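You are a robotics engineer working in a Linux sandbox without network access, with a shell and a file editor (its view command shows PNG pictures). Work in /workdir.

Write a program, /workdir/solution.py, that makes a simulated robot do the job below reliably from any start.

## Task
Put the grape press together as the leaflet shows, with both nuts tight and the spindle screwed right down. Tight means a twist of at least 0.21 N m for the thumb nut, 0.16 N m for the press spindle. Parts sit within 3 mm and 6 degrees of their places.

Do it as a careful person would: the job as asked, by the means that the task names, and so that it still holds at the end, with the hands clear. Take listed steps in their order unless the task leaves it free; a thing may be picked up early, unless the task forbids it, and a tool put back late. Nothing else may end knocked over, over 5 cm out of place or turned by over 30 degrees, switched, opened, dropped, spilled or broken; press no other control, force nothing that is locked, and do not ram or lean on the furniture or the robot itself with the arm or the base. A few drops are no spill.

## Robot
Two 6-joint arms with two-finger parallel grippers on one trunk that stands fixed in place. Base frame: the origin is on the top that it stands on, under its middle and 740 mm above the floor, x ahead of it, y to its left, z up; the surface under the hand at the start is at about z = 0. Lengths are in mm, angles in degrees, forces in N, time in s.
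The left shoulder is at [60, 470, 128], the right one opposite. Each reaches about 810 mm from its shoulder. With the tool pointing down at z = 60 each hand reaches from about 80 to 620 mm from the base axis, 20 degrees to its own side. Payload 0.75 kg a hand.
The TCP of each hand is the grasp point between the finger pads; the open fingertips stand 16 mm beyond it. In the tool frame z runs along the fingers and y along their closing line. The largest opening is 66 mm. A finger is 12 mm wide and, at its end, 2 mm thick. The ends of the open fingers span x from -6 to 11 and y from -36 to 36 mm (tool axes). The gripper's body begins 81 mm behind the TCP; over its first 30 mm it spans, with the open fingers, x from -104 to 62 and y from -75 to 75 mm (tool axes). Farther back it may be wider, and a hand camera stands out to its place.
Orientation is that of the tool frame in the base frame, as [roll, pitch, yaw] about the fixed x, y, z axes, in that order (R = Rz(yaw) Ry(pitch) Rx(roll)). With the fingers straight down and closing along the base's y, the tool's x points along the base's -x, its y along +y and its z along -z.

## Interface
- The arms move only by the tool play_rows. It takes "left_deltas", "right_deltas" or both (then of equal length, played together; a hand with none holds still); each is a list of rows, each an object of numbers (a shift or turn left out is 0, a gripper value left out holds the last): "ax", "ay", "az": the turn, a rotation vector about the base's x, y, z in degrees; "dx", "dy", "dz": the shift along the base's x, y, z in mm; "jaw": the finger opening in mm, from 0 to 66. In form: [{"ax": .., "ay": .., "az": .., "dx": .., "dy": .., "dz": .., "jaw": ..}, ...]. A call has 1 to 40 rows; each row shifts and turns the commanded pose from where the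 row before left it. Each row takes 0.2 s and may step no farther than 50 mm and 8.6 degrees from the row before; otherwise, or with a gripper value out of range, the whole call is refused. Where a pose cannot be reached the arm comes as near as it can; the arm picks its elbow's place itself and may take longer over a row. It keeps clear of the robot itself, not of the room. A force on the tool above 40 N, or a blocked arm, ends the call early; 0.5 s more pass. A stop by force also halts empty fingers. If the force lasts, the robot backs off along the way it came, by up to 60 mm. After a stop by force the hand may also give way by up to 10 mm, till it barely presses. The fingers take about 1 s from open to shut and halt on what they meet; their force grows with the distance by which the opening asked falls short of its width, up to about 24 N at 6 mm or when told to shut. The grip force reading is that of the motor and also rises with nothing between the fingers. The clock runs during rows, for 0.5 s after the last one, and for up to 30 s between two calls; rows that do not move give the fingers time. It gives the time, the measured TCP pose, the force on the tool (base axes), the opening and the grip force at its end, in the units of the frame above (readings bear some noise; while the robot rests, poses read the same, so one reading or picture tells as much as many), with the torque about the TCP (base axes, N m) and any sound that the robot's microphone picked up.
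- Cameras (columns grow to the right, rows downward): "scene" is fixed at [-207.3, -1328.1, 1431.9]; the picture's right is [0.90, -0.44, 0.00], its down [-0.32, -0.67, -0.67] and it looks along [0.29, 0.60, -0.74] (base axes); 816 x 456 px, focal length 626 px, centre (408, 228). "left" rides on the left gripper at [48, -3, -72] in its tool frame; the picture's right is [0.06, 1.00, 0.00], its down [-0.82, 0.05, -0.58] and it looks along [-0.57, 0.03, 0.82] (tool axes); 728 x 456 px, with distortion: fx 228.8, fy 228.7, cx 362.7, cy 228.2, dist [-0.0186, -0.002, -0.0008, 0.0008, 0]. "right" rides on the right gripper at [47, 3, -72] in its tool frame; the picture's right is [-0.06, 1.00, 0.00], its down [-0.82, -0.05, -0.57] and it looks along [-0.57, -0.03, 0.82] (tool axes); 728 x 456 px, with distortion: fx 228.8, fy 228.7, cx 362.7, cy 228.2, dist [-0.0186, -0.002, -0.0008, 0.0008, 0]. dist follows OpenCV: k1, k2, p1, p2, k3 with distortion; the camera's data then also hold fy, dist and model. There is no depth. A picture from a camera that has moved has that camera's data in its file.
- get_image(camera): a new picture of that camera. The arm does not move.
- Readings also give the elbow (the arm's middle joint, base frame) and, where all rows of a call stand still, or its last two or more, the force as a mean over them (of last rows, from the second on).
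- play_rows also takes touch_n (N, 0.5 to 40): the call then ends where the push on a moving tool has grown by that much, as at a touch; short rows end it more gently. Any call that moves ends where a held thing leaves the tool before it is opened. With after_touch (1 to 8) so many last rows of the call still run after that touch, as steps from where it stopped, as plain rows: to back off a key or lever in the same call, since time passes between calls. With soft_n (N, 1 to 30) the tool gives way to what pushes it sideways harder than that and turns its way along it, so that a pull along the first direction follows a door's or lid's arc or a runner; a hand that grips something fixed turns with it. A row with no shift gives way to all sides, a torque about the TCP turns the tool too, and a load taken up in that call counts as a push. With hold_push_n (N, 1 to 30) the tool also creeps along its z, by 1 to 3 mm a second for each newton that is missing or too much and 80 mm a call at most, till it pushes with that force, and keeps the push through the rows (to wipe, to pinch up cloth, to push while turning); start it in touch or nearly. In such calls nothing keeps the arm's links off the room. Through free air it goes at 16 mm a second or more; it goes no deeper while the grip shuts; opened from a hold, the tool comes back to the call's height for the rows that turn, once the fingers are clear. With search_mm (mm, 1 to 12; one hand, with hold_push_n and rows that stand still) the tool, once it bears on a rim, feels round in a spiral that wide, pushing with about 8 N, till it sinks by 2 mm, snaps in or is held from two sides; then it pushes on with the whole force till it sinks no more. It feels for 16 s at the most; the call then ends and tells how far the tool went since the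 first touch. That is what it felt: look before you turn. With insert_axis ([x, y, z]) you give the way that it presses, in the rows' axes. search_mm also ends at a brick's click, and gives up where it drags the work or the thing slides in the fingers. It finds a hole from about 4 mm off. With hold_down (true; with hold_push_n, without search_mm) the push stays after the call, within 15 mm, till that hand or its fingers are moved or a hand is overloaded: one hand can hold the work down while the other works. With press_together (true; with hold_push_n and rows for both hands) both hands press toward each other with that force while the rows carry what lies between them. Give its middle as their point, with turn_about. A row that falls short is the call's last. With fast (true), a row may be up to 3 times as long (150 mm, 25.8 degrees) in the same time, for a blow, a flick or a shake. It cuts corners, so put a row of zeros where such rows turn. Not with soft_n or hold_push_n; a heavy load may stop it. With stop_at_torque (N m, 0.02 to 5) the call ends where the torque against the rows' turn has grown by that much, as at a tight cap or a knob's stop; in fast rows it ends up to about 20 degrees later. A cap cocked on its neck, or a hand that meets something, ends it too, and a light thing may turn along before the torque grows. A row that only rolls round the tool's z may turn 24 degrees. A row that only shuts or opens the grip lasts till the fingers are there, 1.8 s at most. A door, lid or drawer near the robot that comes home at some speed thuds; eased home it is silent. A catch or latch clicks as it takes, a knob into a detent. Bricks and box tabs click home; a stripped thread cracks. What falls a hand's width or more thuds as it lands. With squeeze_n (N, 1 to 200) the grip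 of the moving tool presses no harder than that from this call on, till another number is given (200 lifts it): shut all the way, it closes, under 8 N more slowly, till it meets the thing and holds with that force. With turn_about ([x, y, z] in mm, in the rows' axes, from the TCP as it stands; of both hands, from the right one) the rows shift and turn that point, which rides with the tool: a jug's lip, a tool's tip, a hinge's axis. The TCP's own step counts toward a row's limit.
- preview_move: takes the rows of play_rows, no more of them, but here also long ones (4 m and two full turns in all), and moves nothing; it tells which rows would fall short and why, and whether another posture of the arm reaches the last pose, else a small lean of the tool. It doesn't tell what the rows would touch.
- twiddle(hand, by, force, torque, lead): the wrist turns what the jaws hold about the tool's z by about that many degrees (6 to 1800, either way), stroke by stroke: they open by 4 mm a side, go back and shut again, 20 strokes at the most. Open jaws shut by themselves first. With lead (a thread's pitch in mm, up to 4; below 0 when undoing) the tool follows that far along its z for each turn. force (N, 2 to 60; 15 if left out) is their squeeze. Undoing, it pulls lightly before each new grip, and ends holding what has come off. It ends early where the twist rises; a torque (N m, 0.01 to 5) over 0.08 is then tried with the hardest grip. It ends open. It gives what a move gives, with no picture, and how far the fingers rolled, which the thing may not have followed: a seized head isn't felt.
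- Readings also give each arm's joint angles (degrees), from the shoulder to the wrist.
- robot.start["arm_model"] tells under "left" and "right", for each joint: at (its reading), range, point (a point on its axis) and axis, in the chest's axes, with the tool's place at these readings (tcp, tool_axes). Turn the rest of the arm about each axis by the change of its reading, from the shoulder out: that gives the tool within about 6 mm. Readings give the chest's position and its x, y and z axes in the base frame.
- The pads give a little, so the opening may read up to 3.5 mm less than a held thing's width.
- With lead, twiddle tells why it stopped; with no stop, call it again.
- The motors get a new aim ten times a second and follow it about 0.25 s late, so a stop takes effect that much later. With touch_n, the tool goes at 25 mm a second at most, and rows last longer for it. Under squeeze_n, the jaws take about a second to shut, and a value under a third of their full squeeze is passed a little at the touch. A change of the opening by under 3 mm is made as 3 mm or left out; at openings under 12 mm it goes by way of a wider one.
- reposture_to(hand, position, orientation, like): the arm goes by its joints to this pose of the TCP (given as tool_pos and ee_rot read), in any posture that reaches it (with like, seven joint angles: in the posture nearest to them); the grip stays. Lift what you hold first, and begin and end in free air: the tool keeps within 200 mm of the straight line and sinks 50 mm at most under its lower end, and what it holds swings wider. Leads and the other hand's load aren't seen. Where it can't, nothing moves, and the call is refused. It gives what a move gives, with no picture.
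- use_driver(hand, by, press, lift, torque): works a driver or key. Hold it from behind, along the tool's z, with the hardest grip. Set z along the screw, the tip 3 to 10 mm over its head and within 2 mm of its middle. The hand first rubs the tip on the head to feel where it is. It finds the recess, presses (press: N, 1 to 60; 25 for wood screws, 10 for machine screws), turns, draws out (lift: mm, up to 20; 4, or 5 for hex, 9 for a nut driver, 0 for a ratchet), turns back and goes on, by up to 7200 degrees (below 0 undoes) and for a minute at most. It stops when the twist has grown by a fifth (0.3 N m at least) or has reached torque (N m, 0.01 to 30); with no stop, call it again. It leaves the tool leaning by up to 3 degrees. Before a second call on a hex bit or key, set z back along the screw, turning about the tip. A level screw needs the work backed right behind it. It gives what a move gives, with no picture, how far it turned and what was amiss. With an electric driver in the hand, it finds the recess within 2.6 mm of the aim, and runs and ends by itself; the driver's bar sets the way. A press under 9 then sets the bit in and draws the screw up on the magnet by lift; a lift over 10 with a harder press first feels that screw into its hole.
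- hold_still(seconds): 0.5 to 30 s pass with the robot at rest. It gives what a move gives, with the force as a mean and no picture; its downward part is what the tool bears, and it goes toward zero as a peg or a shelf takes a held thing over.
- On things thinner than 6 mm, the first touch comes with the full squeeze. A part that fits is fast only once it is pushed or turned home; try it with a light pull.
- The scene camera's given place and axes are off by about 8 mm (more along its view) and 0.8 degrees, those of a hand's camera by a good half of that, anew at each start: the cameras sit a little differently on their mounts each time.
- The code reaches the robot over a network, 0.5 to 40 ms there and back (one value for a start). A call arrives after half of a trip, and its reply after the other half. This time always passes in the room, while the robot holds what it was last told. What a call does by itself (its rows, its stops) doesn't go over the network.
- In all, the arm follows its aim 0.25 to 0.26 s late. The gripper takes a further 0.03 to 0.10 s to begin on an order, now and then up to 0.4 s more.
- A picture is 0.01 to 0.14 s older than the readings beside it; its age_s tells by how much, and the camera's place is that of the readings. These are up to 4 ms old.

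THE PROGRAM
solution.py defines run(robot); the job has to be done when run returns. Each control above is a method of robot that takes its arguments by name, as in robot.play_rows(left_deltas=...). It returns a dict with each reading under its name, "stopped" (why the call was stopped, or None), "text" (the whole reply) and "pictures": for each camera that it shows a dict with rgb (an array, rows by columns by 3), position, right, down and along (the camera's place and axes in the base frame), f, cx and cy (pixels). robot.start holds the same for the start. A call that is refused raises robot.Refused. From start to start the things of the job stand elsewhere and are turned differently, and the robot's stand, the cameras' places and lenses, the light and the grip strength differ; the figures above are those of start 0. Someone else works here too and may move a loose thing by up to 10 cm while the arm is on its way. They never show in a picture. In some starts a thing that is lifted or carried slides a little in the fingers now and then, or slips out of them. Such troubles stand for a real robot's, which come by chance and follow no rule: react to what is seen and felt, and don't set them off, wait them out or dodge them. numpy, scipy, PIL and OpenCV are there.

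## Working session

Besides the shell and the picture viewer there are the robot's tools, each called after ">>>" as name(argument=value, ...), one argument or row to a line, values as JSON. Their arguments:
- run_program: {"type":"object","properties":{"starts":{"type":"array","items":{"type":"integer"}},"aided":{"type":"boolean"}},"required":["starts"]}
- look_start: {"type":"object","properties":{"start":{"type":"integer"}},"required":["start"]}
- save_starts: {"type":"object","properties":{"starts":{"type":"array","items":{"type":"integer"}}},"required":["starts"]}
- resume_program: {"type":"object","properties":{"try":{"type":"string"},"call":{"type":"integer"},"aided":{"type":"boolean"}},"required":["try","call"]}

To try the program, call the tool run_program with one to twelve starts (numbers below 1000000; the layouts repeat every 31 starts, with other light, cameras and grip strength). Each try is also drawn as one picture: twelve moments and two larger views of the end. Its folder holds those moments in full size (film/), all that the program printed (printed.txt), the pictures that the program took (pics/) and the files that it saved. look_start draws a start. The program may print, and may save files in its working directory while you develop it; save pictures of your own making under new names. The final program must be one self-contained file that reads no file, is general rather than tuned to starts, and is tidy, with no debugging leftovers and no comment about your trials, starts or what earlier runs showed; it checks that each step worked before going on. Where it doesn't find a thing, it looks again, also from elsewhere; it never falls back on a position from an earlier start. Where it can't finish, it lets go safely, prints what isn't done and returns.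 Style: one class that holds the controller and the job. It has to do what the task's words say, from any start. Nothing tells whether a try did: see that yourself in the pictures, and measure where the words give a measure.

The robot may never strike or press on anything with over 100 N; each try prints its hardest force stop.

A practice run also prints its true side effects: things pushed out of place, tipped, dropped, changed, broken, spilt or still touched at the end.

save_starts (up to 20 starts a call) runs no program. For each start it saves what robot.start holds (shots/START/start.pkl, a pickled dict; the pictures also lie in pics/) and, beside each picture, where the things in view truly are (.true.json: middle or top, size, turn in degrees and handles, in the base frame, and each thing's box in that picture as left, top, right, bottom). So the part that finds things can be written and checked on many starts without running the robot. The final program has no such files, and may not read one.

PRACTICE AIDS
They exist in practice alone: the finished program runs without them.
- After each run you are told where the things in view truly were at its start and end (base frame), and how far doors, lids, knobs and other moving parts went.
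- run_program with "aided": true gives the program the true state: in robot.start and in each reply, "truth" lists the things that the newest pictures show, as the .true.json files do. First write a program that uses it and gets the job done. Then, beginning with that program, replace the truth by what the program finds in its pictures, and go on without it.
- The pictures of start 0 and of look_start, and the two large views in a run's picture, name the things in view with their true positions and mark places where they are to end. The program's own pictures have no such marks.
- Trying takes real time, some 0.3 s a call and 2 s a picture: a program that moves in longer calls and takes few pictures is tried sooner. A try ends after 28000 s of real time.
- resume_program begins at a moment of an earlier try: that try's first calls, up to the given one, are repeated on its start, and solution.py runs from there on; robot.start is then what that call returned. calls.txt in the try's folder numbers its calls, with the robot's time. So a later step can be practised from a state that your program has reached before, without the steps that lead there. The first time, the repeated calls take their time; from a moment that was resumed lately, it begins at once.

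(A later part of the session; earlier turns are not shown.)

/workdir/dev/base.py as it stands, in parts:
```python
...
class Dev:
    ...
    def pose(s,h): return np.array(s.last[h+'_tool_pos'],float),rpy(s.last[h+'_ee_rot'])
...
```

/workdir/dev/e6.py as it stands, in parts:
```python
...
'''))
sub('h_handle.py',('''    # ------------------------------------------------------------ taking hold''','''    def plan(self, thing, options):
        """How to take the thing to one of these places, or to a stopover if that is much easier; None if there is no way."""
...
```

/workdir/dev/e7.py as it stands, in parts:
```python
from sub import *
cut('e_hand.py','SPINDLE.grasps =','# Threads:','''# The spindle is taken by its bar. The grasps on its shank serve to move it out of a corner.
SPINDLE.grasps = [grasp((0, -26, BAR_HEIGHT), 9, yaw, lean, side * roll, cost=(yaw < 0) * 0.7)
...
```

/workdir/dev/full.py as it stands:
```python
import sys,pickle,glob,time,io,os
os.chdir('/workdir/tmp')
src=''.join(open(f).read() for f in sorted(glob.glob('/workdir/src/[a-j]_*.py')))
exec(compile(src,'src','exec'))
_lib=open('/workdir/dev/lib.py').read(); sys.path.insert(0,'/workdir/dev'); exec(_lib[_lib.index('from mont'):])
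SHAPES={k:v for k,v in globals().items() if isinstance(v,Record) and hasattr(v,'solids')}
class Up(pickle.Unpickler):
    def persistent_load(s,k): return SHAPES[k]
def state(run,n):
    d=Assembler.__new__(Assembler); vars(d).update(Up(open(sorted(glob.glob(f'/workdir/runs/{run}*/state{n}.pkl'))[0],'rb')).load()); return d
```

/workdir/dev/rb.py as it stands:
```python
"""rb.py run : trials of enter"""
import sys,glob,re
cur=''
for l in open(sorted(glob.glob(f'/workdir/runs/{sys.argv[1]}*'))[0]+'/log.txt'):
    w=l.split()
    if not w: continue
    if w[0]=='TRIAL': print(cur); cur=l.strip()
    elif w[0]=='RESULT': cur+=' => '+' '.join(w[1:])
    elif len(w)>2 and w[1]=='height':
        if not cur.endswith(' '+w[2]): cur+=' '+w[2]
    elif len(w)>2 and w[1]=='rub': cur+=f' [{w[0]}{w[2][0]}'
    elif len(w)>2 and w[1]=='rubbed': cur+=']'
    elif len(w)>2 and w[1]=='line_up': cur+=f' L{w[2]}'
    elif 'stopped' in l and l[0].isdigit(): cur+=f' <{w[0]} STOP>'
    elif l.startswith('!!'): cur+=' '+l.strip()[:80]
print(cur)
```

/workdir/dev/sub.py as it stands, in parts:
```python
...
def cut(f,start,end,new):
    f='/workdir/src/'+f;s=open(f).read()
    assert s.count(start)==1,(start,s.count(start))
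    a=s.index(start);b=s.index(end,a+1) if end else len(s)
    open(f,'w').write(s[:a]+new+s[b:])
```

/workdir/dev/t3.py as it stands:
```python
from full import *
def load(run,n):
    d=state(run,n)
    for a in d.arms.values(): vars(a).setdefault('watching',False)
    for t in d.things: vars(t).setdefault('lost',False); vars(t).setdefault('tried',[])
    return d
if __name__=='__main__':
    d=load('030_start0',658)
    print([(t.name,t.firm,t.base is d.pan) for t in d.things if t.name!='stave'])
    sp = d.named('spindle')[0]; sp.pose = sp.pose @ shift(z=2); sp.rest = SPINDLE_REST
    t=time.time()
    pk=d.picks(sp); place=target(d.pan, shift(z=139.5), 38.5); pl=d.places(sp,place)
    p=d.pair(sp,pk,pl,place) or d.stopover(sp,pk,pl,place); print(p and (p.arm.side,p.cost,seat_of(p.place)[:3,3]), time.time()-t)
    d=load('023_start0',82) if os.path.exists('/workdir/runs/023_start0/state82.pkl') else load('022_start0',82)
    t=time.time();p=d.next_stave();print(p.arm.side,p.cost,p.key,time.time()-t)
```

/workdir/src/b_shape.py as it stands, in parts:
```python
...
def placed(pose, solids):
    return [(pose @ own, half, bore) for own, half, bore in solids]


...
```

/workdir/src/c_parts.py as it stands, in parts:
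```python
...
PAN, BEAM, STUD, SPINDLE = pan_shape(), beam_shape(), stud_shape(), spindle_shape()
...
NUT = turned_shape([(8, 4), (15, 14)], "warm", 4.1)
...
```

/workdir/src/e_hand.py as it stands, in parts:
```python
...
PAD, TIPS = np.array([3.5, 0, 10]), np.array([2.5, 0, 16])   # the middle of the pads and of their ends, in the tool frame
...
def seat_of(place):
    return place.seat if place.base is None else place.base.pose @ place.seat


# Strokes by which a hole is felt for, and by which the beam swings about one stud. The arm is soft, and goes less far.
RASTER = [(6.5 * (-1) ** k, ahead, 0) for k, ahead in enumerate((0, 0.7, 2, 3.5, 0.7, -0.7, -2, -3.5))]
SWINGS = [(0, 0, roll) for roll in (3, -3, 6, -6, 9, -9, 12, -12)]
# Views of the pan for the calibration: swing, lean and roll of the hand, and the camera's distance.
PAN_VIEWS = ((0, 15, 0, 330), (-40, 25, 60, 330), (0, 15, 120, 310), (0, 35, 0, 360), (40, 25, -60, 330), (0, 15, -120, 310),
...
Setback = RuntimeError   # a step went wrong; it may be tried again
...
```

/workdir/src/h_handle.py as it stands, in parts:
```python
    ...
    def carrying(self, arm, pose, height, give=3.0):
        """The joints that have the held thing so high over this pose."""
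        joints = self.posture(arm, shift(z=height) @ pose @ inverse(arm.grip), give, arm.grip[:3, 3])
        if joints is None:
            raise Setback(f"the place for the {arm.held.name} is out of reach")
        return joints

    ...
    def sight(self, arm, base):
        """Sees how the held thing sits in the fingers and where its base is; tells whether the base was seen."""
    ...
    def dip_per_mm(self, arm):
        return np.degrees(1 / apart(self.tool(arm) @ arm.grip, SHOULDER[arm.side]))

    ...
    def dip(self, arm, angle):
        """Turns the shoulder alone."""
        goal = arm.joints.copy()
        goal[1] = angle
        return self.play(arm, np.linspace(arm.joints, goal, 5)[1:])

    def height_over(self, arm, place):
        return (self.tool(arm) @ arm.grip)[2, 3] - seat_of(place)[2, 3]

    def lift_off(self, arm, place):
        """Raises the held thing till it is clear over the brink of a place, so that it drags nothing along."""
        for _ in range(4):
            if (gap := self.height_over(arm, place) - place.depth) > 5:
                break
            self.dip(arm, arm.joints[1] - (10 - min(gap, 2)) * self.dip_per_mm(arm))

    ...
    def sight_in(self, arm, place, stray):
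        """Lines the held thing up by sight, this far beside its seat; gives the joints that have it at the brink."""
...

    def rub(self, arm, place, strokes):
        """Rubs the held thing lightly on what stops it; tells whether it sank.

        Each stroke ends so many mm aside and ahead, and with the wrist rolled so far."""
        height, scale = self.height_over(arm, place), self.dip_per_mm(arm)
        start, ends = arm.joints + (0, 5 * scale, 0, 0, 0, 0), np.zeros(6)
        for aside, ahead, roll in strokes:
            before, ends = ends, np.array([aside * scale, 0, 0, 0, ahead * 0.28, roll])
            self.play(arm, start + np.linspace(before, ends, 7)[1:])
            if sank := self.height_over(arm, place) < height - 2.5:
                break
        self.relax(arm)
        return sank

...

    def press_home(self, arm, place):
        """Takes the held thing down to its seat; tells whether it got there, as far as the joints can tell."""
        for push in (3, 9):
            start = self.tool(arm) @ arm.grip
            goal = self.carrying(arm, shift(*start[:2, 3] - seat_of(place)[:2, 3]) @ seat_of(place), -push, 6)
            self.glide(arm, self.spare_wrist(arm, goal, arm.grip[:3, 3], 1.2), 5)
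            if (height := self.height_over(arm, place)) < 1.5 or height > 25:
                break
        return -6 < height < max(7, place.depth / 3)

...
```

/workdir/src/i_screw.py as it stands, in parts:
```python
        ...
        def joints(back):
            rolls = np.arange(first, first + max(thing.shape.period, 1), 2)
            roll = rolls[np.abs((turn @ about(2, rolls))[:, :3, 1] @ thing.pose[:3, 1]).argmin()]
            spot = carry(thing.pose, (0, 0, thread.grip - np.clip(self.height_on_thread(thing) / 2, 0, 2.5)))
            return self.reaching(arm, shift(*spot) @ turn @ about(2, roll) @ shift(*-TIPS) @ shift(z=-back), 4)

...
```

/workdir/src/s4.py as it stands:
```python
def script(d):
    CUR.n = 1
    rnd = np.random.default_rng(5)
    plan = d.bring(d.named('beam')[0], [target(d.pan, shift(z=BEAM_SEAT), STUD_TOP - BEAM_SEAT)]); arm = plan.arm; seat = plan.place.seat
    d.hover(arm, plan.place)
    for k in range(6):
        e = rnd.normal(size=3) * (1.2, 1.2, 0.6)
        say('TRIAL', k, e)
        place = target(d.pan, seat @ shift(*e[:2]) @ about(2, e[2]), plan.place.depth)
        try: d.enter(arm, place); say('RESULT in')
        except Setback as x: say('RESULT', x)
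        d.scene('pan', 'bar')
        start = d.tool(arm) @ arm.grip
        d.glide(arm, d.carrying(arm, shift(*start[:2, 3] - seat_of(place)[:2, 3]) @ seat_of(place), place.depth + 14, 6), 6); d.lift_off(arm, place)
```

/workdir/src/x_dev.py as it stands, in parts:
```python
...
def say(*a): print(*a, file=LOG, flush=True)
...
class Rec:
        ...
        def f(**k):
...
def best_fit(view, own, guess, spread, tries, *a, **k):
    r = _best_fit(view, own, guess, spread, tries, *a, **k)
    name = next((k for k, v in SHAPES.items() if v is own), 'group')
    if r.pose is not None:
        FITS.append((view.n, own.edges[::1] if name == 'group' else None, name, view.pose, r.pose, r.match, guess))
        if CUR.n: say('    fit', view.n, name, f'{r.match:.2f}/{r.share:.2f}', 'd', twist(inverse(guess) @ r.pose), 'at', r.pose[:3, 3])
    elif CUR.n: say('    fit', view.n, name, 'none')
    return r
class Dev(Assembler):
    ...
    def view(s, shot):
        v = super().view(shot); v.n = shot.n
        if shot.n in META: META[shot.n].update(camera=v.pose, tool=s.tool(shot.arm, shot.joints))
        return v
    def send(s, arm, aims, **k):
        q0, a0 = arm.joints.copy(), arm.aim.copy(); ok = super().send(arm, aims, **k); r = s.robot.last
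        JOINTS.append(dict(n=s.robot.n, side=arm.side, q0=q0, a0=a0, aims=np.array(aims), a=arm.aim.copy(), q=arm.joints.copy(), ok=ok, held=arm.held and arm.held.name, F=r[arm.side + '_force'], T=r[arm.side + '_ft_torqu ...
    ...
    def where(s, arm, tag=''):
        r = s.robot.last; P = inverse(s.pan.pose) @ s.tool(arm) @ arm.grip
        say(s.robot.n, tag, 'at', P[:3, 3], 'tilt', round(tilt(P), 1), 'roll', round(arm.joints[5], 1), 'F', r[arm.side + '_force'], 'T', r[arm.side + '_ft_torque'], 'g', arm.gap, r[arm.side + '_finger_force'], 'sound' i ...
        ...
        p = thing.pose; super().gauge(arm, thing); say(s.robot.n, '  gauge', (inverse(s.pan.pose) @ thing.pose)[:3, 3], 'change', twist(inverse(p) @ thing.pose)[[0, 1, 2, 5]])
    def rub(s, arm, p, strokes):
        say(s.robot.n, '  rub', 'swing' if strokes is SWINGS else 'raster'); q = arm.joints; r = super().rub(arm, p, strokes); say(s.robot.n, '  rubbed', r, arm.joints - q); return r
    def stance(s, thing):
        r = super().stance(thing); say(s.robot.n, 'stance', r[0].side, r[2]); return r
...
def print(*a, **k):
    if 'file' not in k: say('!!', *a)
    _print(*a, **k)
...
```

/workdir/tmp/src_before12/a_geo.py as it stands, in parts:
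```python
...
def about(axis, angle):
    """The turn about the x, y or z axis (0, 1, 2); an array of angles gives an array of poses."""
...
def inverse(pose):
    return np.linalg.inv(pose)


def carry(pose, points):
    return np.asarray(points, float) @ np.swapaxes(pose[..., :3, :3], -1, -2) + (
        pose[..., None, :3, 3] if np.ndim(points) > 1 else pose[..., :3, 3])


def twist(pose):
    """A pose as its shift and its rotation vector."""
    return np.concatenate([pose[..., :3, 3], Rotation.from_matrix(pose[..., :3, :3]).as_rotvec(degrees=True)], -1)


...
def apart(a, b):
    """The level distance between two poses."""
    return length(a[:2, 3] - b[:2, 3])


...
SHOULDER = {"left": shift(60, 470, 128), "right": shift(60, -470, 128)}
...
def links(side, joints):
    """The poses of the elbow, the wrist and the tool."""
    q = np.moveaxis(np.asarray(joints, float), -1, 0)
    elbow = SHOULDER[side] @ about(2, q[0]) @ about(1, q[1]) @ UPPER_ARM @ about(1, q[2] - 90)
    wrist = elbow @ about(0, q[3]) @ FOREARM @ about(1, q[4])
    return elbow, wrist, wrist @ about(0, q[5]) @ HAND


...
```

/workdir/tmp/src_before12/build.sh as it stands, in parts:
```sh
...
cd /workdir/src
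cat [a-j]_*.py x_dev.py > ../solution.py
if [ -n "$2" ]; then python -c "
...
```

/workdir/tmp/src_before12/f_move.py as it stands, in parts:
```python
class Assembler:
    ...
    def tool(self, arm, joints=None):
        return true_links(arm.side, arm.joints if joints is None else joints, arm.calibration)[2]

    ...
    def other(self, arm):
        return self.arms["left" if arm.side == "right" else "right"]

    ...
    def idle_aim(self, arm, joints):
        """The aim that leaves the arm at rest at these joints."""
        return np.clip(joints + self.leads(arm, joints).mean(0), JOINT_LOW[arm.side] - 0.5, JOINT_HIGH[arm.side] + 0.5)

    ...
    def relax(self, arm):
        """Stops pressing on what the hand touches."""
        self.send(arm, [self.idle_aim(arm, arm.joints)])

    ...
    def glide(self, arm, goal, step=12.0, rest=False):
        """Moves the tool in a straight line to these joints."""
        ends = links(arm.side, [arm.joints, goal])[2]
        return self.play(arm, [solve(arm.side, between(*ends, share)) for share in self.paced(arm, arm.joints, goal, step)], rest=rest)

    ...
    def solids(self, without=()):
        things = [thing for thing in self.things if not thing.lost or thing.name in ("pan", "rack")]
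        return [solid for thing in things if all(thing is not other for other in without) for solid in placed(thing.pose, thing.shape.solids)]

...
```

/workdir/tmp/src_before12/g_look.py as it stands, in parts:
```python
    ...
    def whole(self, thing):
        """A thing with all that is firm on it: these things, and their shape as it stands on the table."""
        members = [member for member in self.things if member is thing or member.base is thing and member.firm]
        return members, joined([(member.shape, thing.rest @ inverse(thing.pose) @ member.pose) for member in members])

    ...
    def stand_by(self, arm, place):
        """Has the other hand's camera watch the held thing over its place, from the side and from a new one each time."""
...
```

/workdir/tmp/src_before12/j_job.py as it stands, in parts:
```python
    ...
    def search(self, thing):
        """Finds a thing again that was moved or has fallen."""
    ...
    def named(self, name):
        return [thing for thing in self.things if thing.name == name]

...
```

```bash
cd /workdir/dev; cat > t46.py <<'EOF'
from t3 import *
J=pickle.load(open(f'/workdir/runs/{sys.argv[1]}/joints.pkl','rb'))
for rng in sys.argv[2:]:
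    a,b=map(int,rng.split('-')); js=[j for j in J if a<=j['n']<=b]; T0=links(js[0]['side'],js[0]['q'])[2]; q0=js[0]['q']; R=about(2,-q0[0])[:3,:3]
    print('--',q0, 'r',round(apart(T0,SHOULDER[js[0]['side']])))
    for j in js:
        T=links(j['side'],j['q'])[2]
        print(j['n'],'aim',(j['a']-q0).round(1),'q',(j['q']-q0).round(1),'tip',(R@(carry(T,PAD)-carry(T0,PAD))).round(1),'F',(R@j['F']).round(0),'Tz',j['T'][2])
EOF
python t46.py 045_start4 776-785 692-699 964-971; grep "truth" ../runs/045_start4/log.txt | grep -i "crossbar" | cut -c1-170 | tail -7
```

```text
-- [-57.03  37.89  38.68   9.82  89.91 -51.32] r 570
776 aim [-0.1 -0.2 -0.4 -0.  -0.2  0.1] q [0. 0. 0. 0. 0. 0.] tip [0. 0. 0.] F [-19.  -1.  -6.] Tz 0.06
777 aim [-0.1  0.  -0.4 -0.  -0.2  0.1] q [ 0.   0.2 -0.4 -0.   0.1  0.1] tip [ 0.6 -0.  -0. ] F [-0. -0.  7.] Tz 0.12
778 aim [ 0.8  0.1 -0.4 -0.  -0.2  0.1] q [ 0.1  0.3 -0.5 -0.3  0.2  0.2] tip [ 0.9 -0.   0. ] F [-12.  -3.   3.] Tz 0.09
779 aim [-0.8  0.1 -0.4  0.1 -0.2  0.1] q [-0.3  0.2 -0.1  0.7 -0.2 -0. ] tip [ 1.3  0.1 -0.3] F [10.  3. 16.] Tz 0.06
780 aim [ 0.8  0.1 -1.4 -0.2  0.9  0.1] q [ 0.   0.4 -0.7 -0.   0.4  0.2] tip [ 0.5  0.  -0. ] F [-1. -2.  4.] Tz -0.06
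781 aim [-0.8  0.1 -0.5 -0.2  1.4  0.1] q [-0.1  0.2 -0.4  0.3  0.5  0. ] tip [-0.7 -0.4  0.1] F [14.  3. 13.] Tz 0.1
782 aim [ 0.8  0.1 -0.5 -0.2  0.2  0.1] q [ 0.1  0.3 -0.6 -0.2  0.3  0.1] tip [ 0.6  0.5 -0.1] F [ 9. -2. 14.] Tz 0.13
783 aim [-0.8  0.1 -0.5 -0.2 -0.4  0.1] q [-0.1  0.1 -0.2  0.1  0.1  0.1] tip [ 0.4 -0.1 -0.2] F [-16.   2.  -2.] Tz 0.03
784 aim [ 0.8  0.1 -1.3 -0.2 -0.7  0.1] q [ 0.4  0.7 -1.1 -0.4 -0.6  0.1] tip [5.1 2.7 0. ] F [ 7. -0.  9.] Tz 0.05
785 aim [-0.8  0.1 -0.5  0.1 -0.7  0.1] q [ 0.   0.5 -0.7  0.4 -0.6  0. ] tip [ 4.4  1.8 -0.3] F [-13.   4.  -1.] Tz -0.02
-- [-58.47  38.86  38.84  10.93  90.68 -51.38] r 569
692 aim [ 0.1  0.  -0.1  0.2 -0.5 -0.4] q [0. 0. 0. 0. 0. 0.] tip [0. 0. 0.] F [-23.  -1.  -2.] Tz -0.18
693 aim [ 0.1 -0.1 -0.1  0.2 -0.5  3.2] q [-0.1  0.  -0.   0.  -0.3  1. ] tip [ 1.  -0.9 -0.1] F [-7. -2.  3.] Tz 0.63
694 aim [ 0.1 -0.1 -0.1  0.2 -0.5 -3.1] q [-0.1  0.   0.1  0.2 -0.4 -0.7] tip [ 1.3 -0.7 -0.3] F [-5.  0.  5.] Tz -0.54
695 aim [ 0.1 -0.1 -1.1  0.2  0.1  6.2] q [-0.1  0.3 -0.5  0.  -0.1  3.8] tip [ 1.6 -0.4 -0.3] F [-4. -2. -1.] Tz 0.71
696 aim [ 0.1 -0.1 -0.1  0.2  0.1 -6.1] q [-0.   0.3 -0.3  0.3  0.2 -3.6] tip [ 0.6  0.8 -0.9] F [6. 1. 9.] Tz -0.58
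697 aim [ 0.1 -0.1 -0.1 -0.2  0.1  9.2] q [ 0.2  0.3 -0.3 -0.1 -0.2  6. ] tip [ 1.2  1.3 -1.3] F [16. -2. 14.] Tz 0.81
698 aim [-0.1 -0.1 -0.2 -0.2  0.1 -9.1] q [ 0.1  0.2 -0.   0.6  0.2 -6.2] tip [-0.3  2.7 -1.7] F [-4.  3.  2.] Tz -0.66
699 aim [-0.1 -0.1 -0.2 -0.1  0.1 12.2] q [ 0.2  0.3 -0.1 -0.1 -0.4  8.7] tip [ 1.6  2.  -2.5] F [-2.  0. -2.] Tz 0.99
-- [-60.13  31.04  55.5   17.64  76.06 -57.4 ] r 568
964 aim [ 0.3 -0.1 -0.3  0.3 -0.5 -0. ] q [0. 0. 0. 0. 0. 0.] tip [0. 0. 0.] F [-18.  -3.  -1.] Tz -0.05
965 aim [ 0.3 -0.1 -0.3  0.3 -0.5  3.2] q [-0.   0.1 -0.1 -0.1 -0.3  1.7] tip [ 1.4 -0.8 -0.1] F [ 3. -3.  8.] Tz 0.45
966 aim [ 0.3 -0.1  0.   0.3  0.1 -3.2] q [-0.   0.   0.1  0.2 -0.2 -1.3] tip [ 0.5  0.2 -0.4] F [-3. -1.  8.] Tz -0.49
967 aim [ 0.1 -0.1 -0.   0.3  0.2  6.2] q [ 0.   0.1 -0.   0.1  0.   3.8] tip [-0.2  0.8 -0.8] F [ 3. -1.  7.] Tz 0.62
968 aim [ 0.1 -0.1 -0.   0.3  0.2 -6.2] q [ 0.   0.1  0.1  0.5  0.2 -4.1] tip [-0.9  1.8 -1.1] F [-9.  1.  2.] Tz -0.66
969 aim [ 0.1 -0.1 -0.7 -0.2  0.2  9.2] q [-0.   0.3 -0.3 -0.4  0.1  6.8] tip [ 0.6 -1.3 -1.8] F [-12.  -1.  -4.] Tz 0.57
970 aim [ 0.1 -0.1 -0.   0.4  0.2 -9.2] q [-0.1  0.4 -0.2  0.4  0.2 -6.5] tip [ 0.7 -0.4 -2.8] F [10. -1. 13.] Tz -0.52
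971 aim [-0.1 -1.6 -0.5  0.5  0.1 -6.5] q [-0.2  0.3  0.   0.4  0.  -6.4] tip [ 0.7 -0.4 -2.7] F [14.  1.  5.] Tz -0.12
      truth {'name': 'press crossbar', 'centre': [391.0, 5.0, 164.0], 'yaw': -11.0, 'tilt': 0, 'foot_top_z': [150.0, 178.0]}
      truth {'name': 'press crossbar', 'centre': [392.0, 5.0, 164.0], 'yaw': -11.0, 'tilt': 1, 'foot_top_z': [150.0, 178.0]}
      truth {'name': 'press crossbar', 'centre': [392.0, 5.0, 164.0], 'yaw': -11.0, 'tilt': 2, 'foot_top_z': [150.0, 179.0]}
      truth {'name': 'press crossbar', 'centre': [391.0, 5.0, 164.0], 'yaw': -11.0, 'tilt': 1, 'foot_top_z': [150.0, 179.0]}
      truth {'name': 'press crossbar', 'centre': [391.0, 6.0, 164.0], 'yaw': -11.0, 'tilt': 1, 'foot_top_z': [150.0, 179.0]}
      truth {'name': 'press crossbar', 'centre': [389.0, 0.0, 188.0], 'yaw': -14.0, 'tilt': 7, 'foot_top_z': [157.0, 218.0]}
```

```bash
cd /workdir/dev; cat > t47.py <<'EOF'
from t3 import *
import re
for run in ['044_start4','044_start5','044_start13','044_start0','044_start2','044_start1']:
    log=open(f'/workdir/runs/{run}/log.txt').read()
    n0=int(re.search(r'== pressing plate call (\d+)',log)[1]); m=re.search(r'== beam call (\d+)',log); n1=int(m[1]) if m else n0+250
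    d=load(run,n0); R=Run(run); hoop=d.named('hoop')[0]; plate=d.named('pressing plate')[0]
    members,own=d.whole(d.pan); print('#',run); c=0
    for n in sorted(R.meta):
        if not n0<n<=n1 or 'camera' not in R.meta[n] or R.meta[n]['grip'] is not None: continue
        g=[f for f in R.fits if f[0]==n and f[2]=='group' and apart(f[4],d.pan.pose)<15]; b=[f for f in R.fits if f[0]==n and f[2]=='BEAM']
        if not g or not b: continue
        v=R.view(n); G=g[-1][4]; ch=G@inverse(d.pan.pose)
        occ=lambda *w: placed(ch,d.solids(w))+placed(b[-1][4],BEAM.solids)
        p=best_fit(v,PAN,G,(3,3,3,1,1,1.5),6,occ(d.pan),enough=0.9)
        if p.pose is None: continue
        o=[twist(inverse(p.pose)@best_fit(v,t.shape,p.pose@inverse(d.pan.pose)@t.pose,(3,3,.2,.3,.3,1),6,occ(t),enough=0.9).pose)[:2] for t in (hoop,plate)]
        c+=1
        if c<4 or c%4==0: print(n,'eye',carry(inverse(G),v.eye).round(0),f'pan {p.match:.2f}/{p.share:.2f} group {g[-1][5]:.2f} group-pan',twist(inverse(p.pose)@G)[[0,1,2,5]].round(1),'hoop',o[0].round(1),'plate',o[1].round(1))
EOF
OMP_NUM_THREADS=1 python t47.py
```

```text
# 044_start4
692 eye [ -43. -225.  226.] pan 0.55/0.23 group 0.51 group-pan [-0.  -0.5 -1.4 -0.1] hoop [-0.2 -1.6] plate [-0.6 -1.6]
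698 eye [ -44. -226.  224.] pan 0.60/0.24 group 0.53 group-pan [ 0.1 -0.4 -1.3 -0.3] hoop [-0.  -0.7] plate [-0.5 -0.8]
709 eye [ -44. -225.  224.] pan 0.59/0.24 group 0.51 group-pan [ 0.4 -0.4 -1.4 -0.1] hoop [ 0.4 -0.4] plate [-0.2 -0.2]
720 eye [ -44. -226.  221.] pan 0.59/0.22 group 0.55 group-pan [-0.  -0.6 -1.1 -0.2] hoop [-0.1 -0.7] plate [-0.5 -0.6]
746 eye [ 113. -177.  269.] pan 0.59/0.18 group 0.53 group-pan [ 0.9 -0.3 -0.9 -0. ] hoop [ 0.9 -0.8] plate [0.4 0. ]
778 eye [ 116. -178.  266.] pan 0.55/0.17 group 0.53 group-pan [ 0.1  0.7 -0.4  0.2] hoop [0.3 0.8] plate [-0.9  1.9]
804 eye [ -43. -209.  272.] pan 0.64/0.23 group 0.52 group-pan [ 0.  -0.5 -0.2  0.2] hoop [-0.6 -2.2] plate [0.3 0.7]
856 eye [   8. -211.  267.] pan 0.66/0.25 group 0.51 group-pan [ 0.1  0.6 -1.1  0. ] hoop [-0.4 -1.2] plate [ 0.  -0.3]
881 eye [   8. -210.  263.] pan 0.68/0.26 group 0.52 group-pan [-0.   0.3 -0.7 -0. ] hoop [-0.  -0.8] plate [-0.  -0.2]
909 eye [   8. -210.  262.] pan 0.67/0.26 group 0.53 group-pan [-0.   0.4 -0.6 -0. ] hoop [-0.1 -0.6] plate [-0.1 -0. ]
944 eye [  16. -304.  256.] pan 0.65/0.29 group 0.55 group-pan [ 0.1  0.3 -1.5  0.1] hoop [ 0.8 -1. ] plate [ 0.1 -1.8]
# 044_start5
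584 eye [ -6. 229. 266.] pan 0.60/0.29 group 0.48 group-pan [-0.7 -0.2 -1.9  0.6] hoop [1.2 2.4] plate [-1.1  2.2]
593 eye [-11. 227. 266.] pan 0.59/0.28 group 0.48 group-pan [-0.1  0.3 -2.2 -0.2] hoop [0.9 2.3] plate [-1.3  2. ]
600 eye [-10. 227. 266.] pan 0.63/0.28 group 0.49 group-pan [-0.4 -0.1 -2.3  0.2] hoop [0.6 2.8] plate [-1.3  2.4]
607 eye [ -7. 227. 266.] pan 0.65/0.28 group 0.50 group-pan [-0.7 -0.7 -2.3  0.8] hoop [0.9 3.1] plate [-1.3  2.5]
638 eye [-14. 321. 255.] pan 0.67/0.34 group 0.55 group-pan [-0.1 -0.1 -0.4 -0.2] hoop [-0.1 -0.3] plate [-0.9  1.6]
660 eye [-14. 323. 256.] pan 0.60/0.32 group 0.54 group-pan [-0.3 -0.2 -1.1  0.4] hoop [-0.6  0.3] plate [-1.2  1.3]
690 eye [ -6. 226. 263.] pan 0.62/0.28 group 0.55 group-pan [-0.9 -0.1 -2.2  0.8] hoop [-0.1  2.2] plate [-1.5  2.4]
774 eye [ -3. 226. 269.] pan 0.61/0.25 group 0.55 group-pan [-1.3  0.  -2.5  0.6] hoop [0.6 2.6] plate [-1.3  2.7]
# 044_start13
638 eye [ 147. -169.  266.] pan 0.68/0.18 group 0.49 group-pan [-0.1 -0.3 -0.6 -0.3] hoop [ 0.1 -1. ] plate [-1.5 -0.6]
649 eye [ 147. -170.  264.] pan 0.70/0.18 group 0.49 group-pan [-0.2 -0.2 -0.2 -0.5] hoop [ 0.2 -1.1] plate [-1.6 -0.8]
657 eye [ 148. -170.  263.] pan 0.59/0.15 group 0.49 group-pan [-0.2  0.1 -0.8 -0.4] hoop [ 0.1 -0.5] plate [-1.6 -0.6]
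671 eye [ 147. -171.  263.] pan 0.55/0.15 group 0.51 group-pan [-0.5  0.8 -1.  -0.2] hoop [ 0.5 -0.2] plate [-1.7 -0.2]
731 eye [ 146. -173.  264.] pan 0.63/0.16 group 0.54 group-pan [-0.2  0.3 -1.4  0.1] hoop [ 0.8 -0.6] plate [-1.3 -1. ]
773 eye [177. 161. 223.] pan 0.63/0.16 group 0.58 group-pan [-0.2  0.9 -1.7  0.2] hoop [2.8 1.6] plate [0.6 3.5]
803 eye [177. 160. 219.] pan 0.65/0.16 group 0.58 group-pan [-0.1  1.2 -1.   0.3] hoop [2.7 1. ] plate [0.4 3. ]
# 044_start0
617 eye [-142. -172.  263.] pan 0.74/0.18 group 0.61 group-pan [-0.5  0.1 -1.  -0.1] hoop [ 0.3 -0.5] plate [-2.5 -0.7]
626 eye [-141. -172.  264.] pan 0.71/0.17 group 0.61 group-pan [-0.5  0.4 -1.3 -0.1] hoop [ 0.1 -0.8] plate [-2.7 -0.8]
636 eye [-140. -172.  264.] pan 0.71/0.18 group 0.60 group-pan [-0.7  0.2 -1.2  0.1] hoop [ 0. -1.] plate [-2.8 -1.1]
644 eye [-140. -172.  264.] pan 0.70/0.17 group 0.60 group-pan [-0.6  0.3 -1.1 -0.1] hoop [ 0.3 -0.4] plate [-2.5 -0.5]
676 eye [-154. -186.  227.] pan 0.64/0.16 group 0.60 group-pan [-0.2 -0.  -1.3 -0. ] hoop [-0.1 -1.2] plate [-3.2 -1.6]
# 044_start2
524 eye [  1. 222. 272.] pan 0.61/0.23 group 0.57 group-pan [ 0.3 -0.4 -1.  -0.5] hoop [1.1 0.8] plate [ 0.3 -0. ]
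532 eye [  1. 222. 270.] pan 0.63/0.23 group 0.56 group-pan [-0.1 -0.4 -1.5 -0.5] hoop [1.4 1.6] plate [0.2 1. ]
540 eye [  2. 221. 269.] pan 0.61/0.24 group 0.57 group-pan [-0.1 -0.1 -1.2 -0.7] hoop [1.6 0.9] plate [0.3 0.2]
546 eye [  1. 221. 269.] pan 0.63/0.24 group 0.57 group-pan [-0.4 -0.6 -1.9 -0.2] hoop [1.2 2.2] plate [-0.   1.4]
# 044_start1
673 eye [-47.  13. 396.] pan 0.55/0.13 group 0.57 group-pan [ 0.4  0.4 -0.1  0.1] hoop [ 2.1 -1.6] plate [-0.5  0.4]
```

```bash
cd /workdir/dev; python - <<'EOF'
from sub import *
cut('h_handle.py','''    def rub(self, arm, place, strokes):''','''    def press_home(''','''    def stir(self, arm, place, goal):
        """Leads the held thing slowly down or up to this height while it wags to and fro, so that its holes find
        their studs and do not jam there. Tells whether it got there."""
        scale, centre = self.dip_per_mm(arm), np.where(np.isin(range(6), (1, 2, 3)), arm.aim, self.idle_aim(arm, arm.joints))
        climb_per_degree = (self.tool(arm, arm.joints + np.eye(6)[4]) - self.tool(arm))[2] @ arm.grip[:, 3]
        ahead, roll = 0.2 + min(0.9, 0.8 / abs(climb_per_degree)), 1.6 * (arm.held.shape is BEAM)
        led = height = self.height_over(arm, place)
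        way = np.sign(goal - height)
        for cycle in range(40):
            inside, behind = place.depth - height, max(way * (led - height), 0)
            if way * (height - goal) > 0 or behind > (14 if way > 0 else 7 if inside < 5 else 5):
                break
            step = way * (3 if way > 0 else np.interp(inside, (-5, -3, 3, 6, 12, 14), (2, 0.9, 0.9, 1.2, 1.2, 3)))
            shares = np.linspace(0, 1, 9)[1:, None]
            wags = np.sin(2 * np.pi * (cycle + shares) / (1, 1, 1, 1, 2.5, 0.7))
            sizes = (min(5 + 1.5 * behind, 14) * scale, 0, 0, 0, ahead, roll * np.clip(inside / 3, 1, 2))
            self.send(arm, centre + wags * sizes - shares * np.eye(6)[1] * step * scale)
            centre[1], led, height = centre[1] - step * scale, led + step, self.height_over(arm, place)
        self.relax(arm)
        return way * (height - goal) > 0

    def slip_over(self, arm, place):
        """Works a nut or the beam over the studs' ends; tells whether it is on. The beam may tip far down over one stud alone."""
        on = place.depth - (20 if arm.held.shape is BEAM else 6.5)
        if not self.stir(arm, place, on):
            if self.height_over(arm, place) < place.depth - 3:
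                self.stir(arm, place, place.depth + 6)
            return False
        if arm.held.shape is NUT:   # it may only have slid up in the fingers
            self.sight(arm, None)
        return self.height_over(arm, place) < on + 3 and apart(self.tool(arm) @ arm.grip, seat_of(place)) < 7

    def enter(self, arm, place):
        """Lines the held thing up over its seat and dips it, again and again, until it goes in."""
        bored = arm.held.shape is NUT or arm.held.shape is BEAM
        for attempt in range(8 if bored else 14):
            if attempt % 4 == 2 and (attempt > 2 or not self.other(arm).watching):
                self.stand_by(arm, place)
            if not bored or self.height_over(arm, place) > place.depth - 2:
                goal = self.sight_in(arm, place, self.random.normal(size=2) * np.clip(0.3 * (attempt - 1), 0, 1.5))
                for push in (-4,) if bored else (7, 12):
                    self.dip(arm, max(goal[1] + push * self.dip_per_mm(arm), arm.joints[1] + 0.12))
                    if entered := self.height_over(arm, place) < place.depth - 4.5:
                        break
            if self.slip_over(arm, place) if bored else entered:
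                if self.press_home(arm, place):
                    return
                self.glide(arm, self.carrying(arm, seat_of(place), place.depth + 10, 5), 9)
            self.lift_off(arm, place)
        raise Setback(f"the {arm.held.name} does not go in")

''')
cut('e_hand.py','''# Strokes by which a hole''','''# Views of the pan for''','')
cut('x_dev.py','''    def rub(s, arm, p, strokes):''','''    def stance(''','''    def stir(s, arm, p, goal):
        say(s.robot.n, '  rub', 'up' if goal > p.depth else 'down'); r = super().stir(arm, p, goal); say(s.robot.n, '  rubbed', r); return r
''')
EOF
cd ../src; ./build.sh s4.py 044_start4 661
```

```text
(no output)
```

>>> resume_program(
  try="044_start4",
  call=661,
  aided=true,
)

```text
start 4: the program ran to its end; ended at 1257 s after 148 calls; force stops 0; side effects: none; picture: runs/046_start4/film.png
truly, at the start (base frame, mm): grape press pan middle [389.0, -6.0, 94.0], turned -11.0 degrees; drain board middle [549.0, -232.0, 17.0], turned -100.0 degrees; oak stave middle [278.0, 266.0, 51.0], turned -90.0 degrees; oak stave middle [278.0, 220.0, 51.0], turned -90.0 degrees; oak stave middle [278.0, 174.0, 51.0], turned -90.0 degrees; oak stave middle [332.0, 266.0, 51.0], turned -90.0 degrees; oak stave middle [332.0, 220.0, 51.0], turned -90.0 degrees; oak stave middle [332.0, 174.0, 51.0], turned -90.0 degrees; oak stave middle [301.0, -194.0, 51.0], turned -87.0 degrees; oak stave middle [303.0, -240.0, 51.0], turned -87.0 degrees; oak stave middle [306.0, -286.0, 51.0], turned -87.0 degrees; oak stave middle [355.0, -191.0, 51.0], turned -87.0 degrees; oak stave middle [357.0, -237.0, 51.0], turned -87.0 degrees; oak stave middle [360.0, -283.0, 51.0], turned -87.0 degrees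; basket hoop middle [464.0, 243.0, 9.0], turned -81.0 degrees; pressing plate middle [549.0, -417.0, 43.0], turned -111.0 degrees
truly, at the end (base frame, mm): grape press pan middle [390.0, -5.0, 94.0], turned -11.0 degrees; oak stave middle [369.0, 72.0, 69.0], turned 19.0 degrees; oak stave middle [438.0, 59.0, 69.0], turned -41.0 degrees; oak stave middle [458.0, 28.0, 69.0], turned -71.0 degrees; oak stave middle [323.0, 19.0, 69.0], turned 79.0 degrees; oak stave middle [406.0, 75.0, 69.0], turned -11.0 degrees; oak stave middle [340.0, 51.0, 69.0], turned -131.0 degrees; oak stave middle [461.0, -8.0, 69.0], turned 79.0 degrees; oak stave middle [326.0, -17.0, 69.0], turned -71.0 degrees; oak stave middle [379.0, -63.0, 69.0], turned 169.0 degrees; oak stave middle [444.0, -41.0, 69.0], turned -132.0 degrees; oak stave middle [414.0, -61.0, 69.0], turned -160.0 degrees; oak stave middle [346.0, -47.0, 69.0], turned 140.0 degrees; basket hoop middle [393.0, 6.0, 109.0], turned -58.0 degrees; pressing plate middle [392.0, 8.0, 83.0], turned -73.0 degrees; press crossbar middle [390.0, 4.0, 189.0], turned -12.0 degrees
```

```bash
cd /workdir/dev; python rb.py 046_start4 | cut -c1-1100; grep "truth" ../runs/046_start4/log.txt | grep -i "crossbar" | cut -c40-140 | tail -7
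```

```text
 21.9 38.2
TRIAL 0 [-1.  -1.6 -0.1] 43.0 L6 40.8 [684d 40.8 39.4 36.7 36.0 32.7 31.4 30.0 28.1 28.2 26.4 26.5 24.7 21.9 21.1 18.0] 17.9 2.6 2.4 => in 47.3
TRIAL 1 [0.5 1.4 0.1] 47.3 L12 38.8 [719d 38.8 38.0 36.9 34.0 32.2 32.3 29.6 29.3 27.8 25.7 23.8 23.1 22.2 19.2 15.6] 14.7 4.3 3.3 => in 48.1
TRIAL 2 [-0.7 -0.9  0.4] 48.1 L3 L8 L1 38.1 [754d 38.1 28.7 26.7 26.6 27.3 22.8 21.4 19.6 14.6] 14.0 3.1 2.9 => in 46.6
TRIAL 3 [ 2.   0.3 -0.7] 46.6 L2 35.9 [771d 35.9 22.3 24.8 24.0 19.5 19.3 15.1] 13.0 2.7 2.3 => in 46.4
TRIAL 4 [-1.1  1.9  0.1] 46.4 L3 L3 38.3 [791d 38.3 33.4 28.9 28.1 29.9 25.6 25.3 19.6 19.3 18.8 9.1] 8.5 4.7 3.3 => in 34.7 <807 STOP> 48.1
TRIAL 5 [-2.1 -0.1 -0.7] 48.1 => the beam slipped out of the fingers 70.9
'centre': [391.0, 6.0, 164.0], 'yaw': -12.0, 'tilt': 0, 'foot_top_z': [150.0, 178.0]}
'centre': [392.0, 5.0, 164.0], 'yaw': -12.0, 'tilt': 1, 'foot_top_z': [150.0, 178.0]}
'centre': [392.0, 6.0, 164.0], 'yaw': -11.0, 'tilt': 1, 'foot_top_z': [150.0, 178.0]}
'centre': [391.0, 5.0, 164.0], 'yaw': -11.0, 'tilt': 0, 'foot_top_z': [150.0, 178.0]}
'centre': [392.0, 6.0, 164.0], 'yaw': -11.0, 'tilt': 0, 'foot_top_z': [150.0, 178.0]}
'centre': [390.0, 4.0, 189.0], 'yaw': -12.0, 'tilt': 7, 'foot_top_z': [160.0, 218.0]}
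```

```bash
cd /workdir; ls; wc -l src/*.py
```

```text
__pycache__
dev
pics
runs
shots
solution.py
src
start0
tmp
   179 src/a_geo.py
   115 src/b_shape.py
   107 src/c_parts.py
   308 src/d_see.py
   137 src/e_hand.py
   227 src/f_move.py
   216 src/g_look.py
   437 src/h_handle.py
   136 src/i_screw.py
   281 src/j_job.py
     5 src/s0.py
     7 src/s1.py
     6 src/s2.py
    22 src/s3.py
    14 src/s4.py
   108 src/x_dev.py
    14 src/x_prev.py
    65 src/x_survey.py
  2384 total
```

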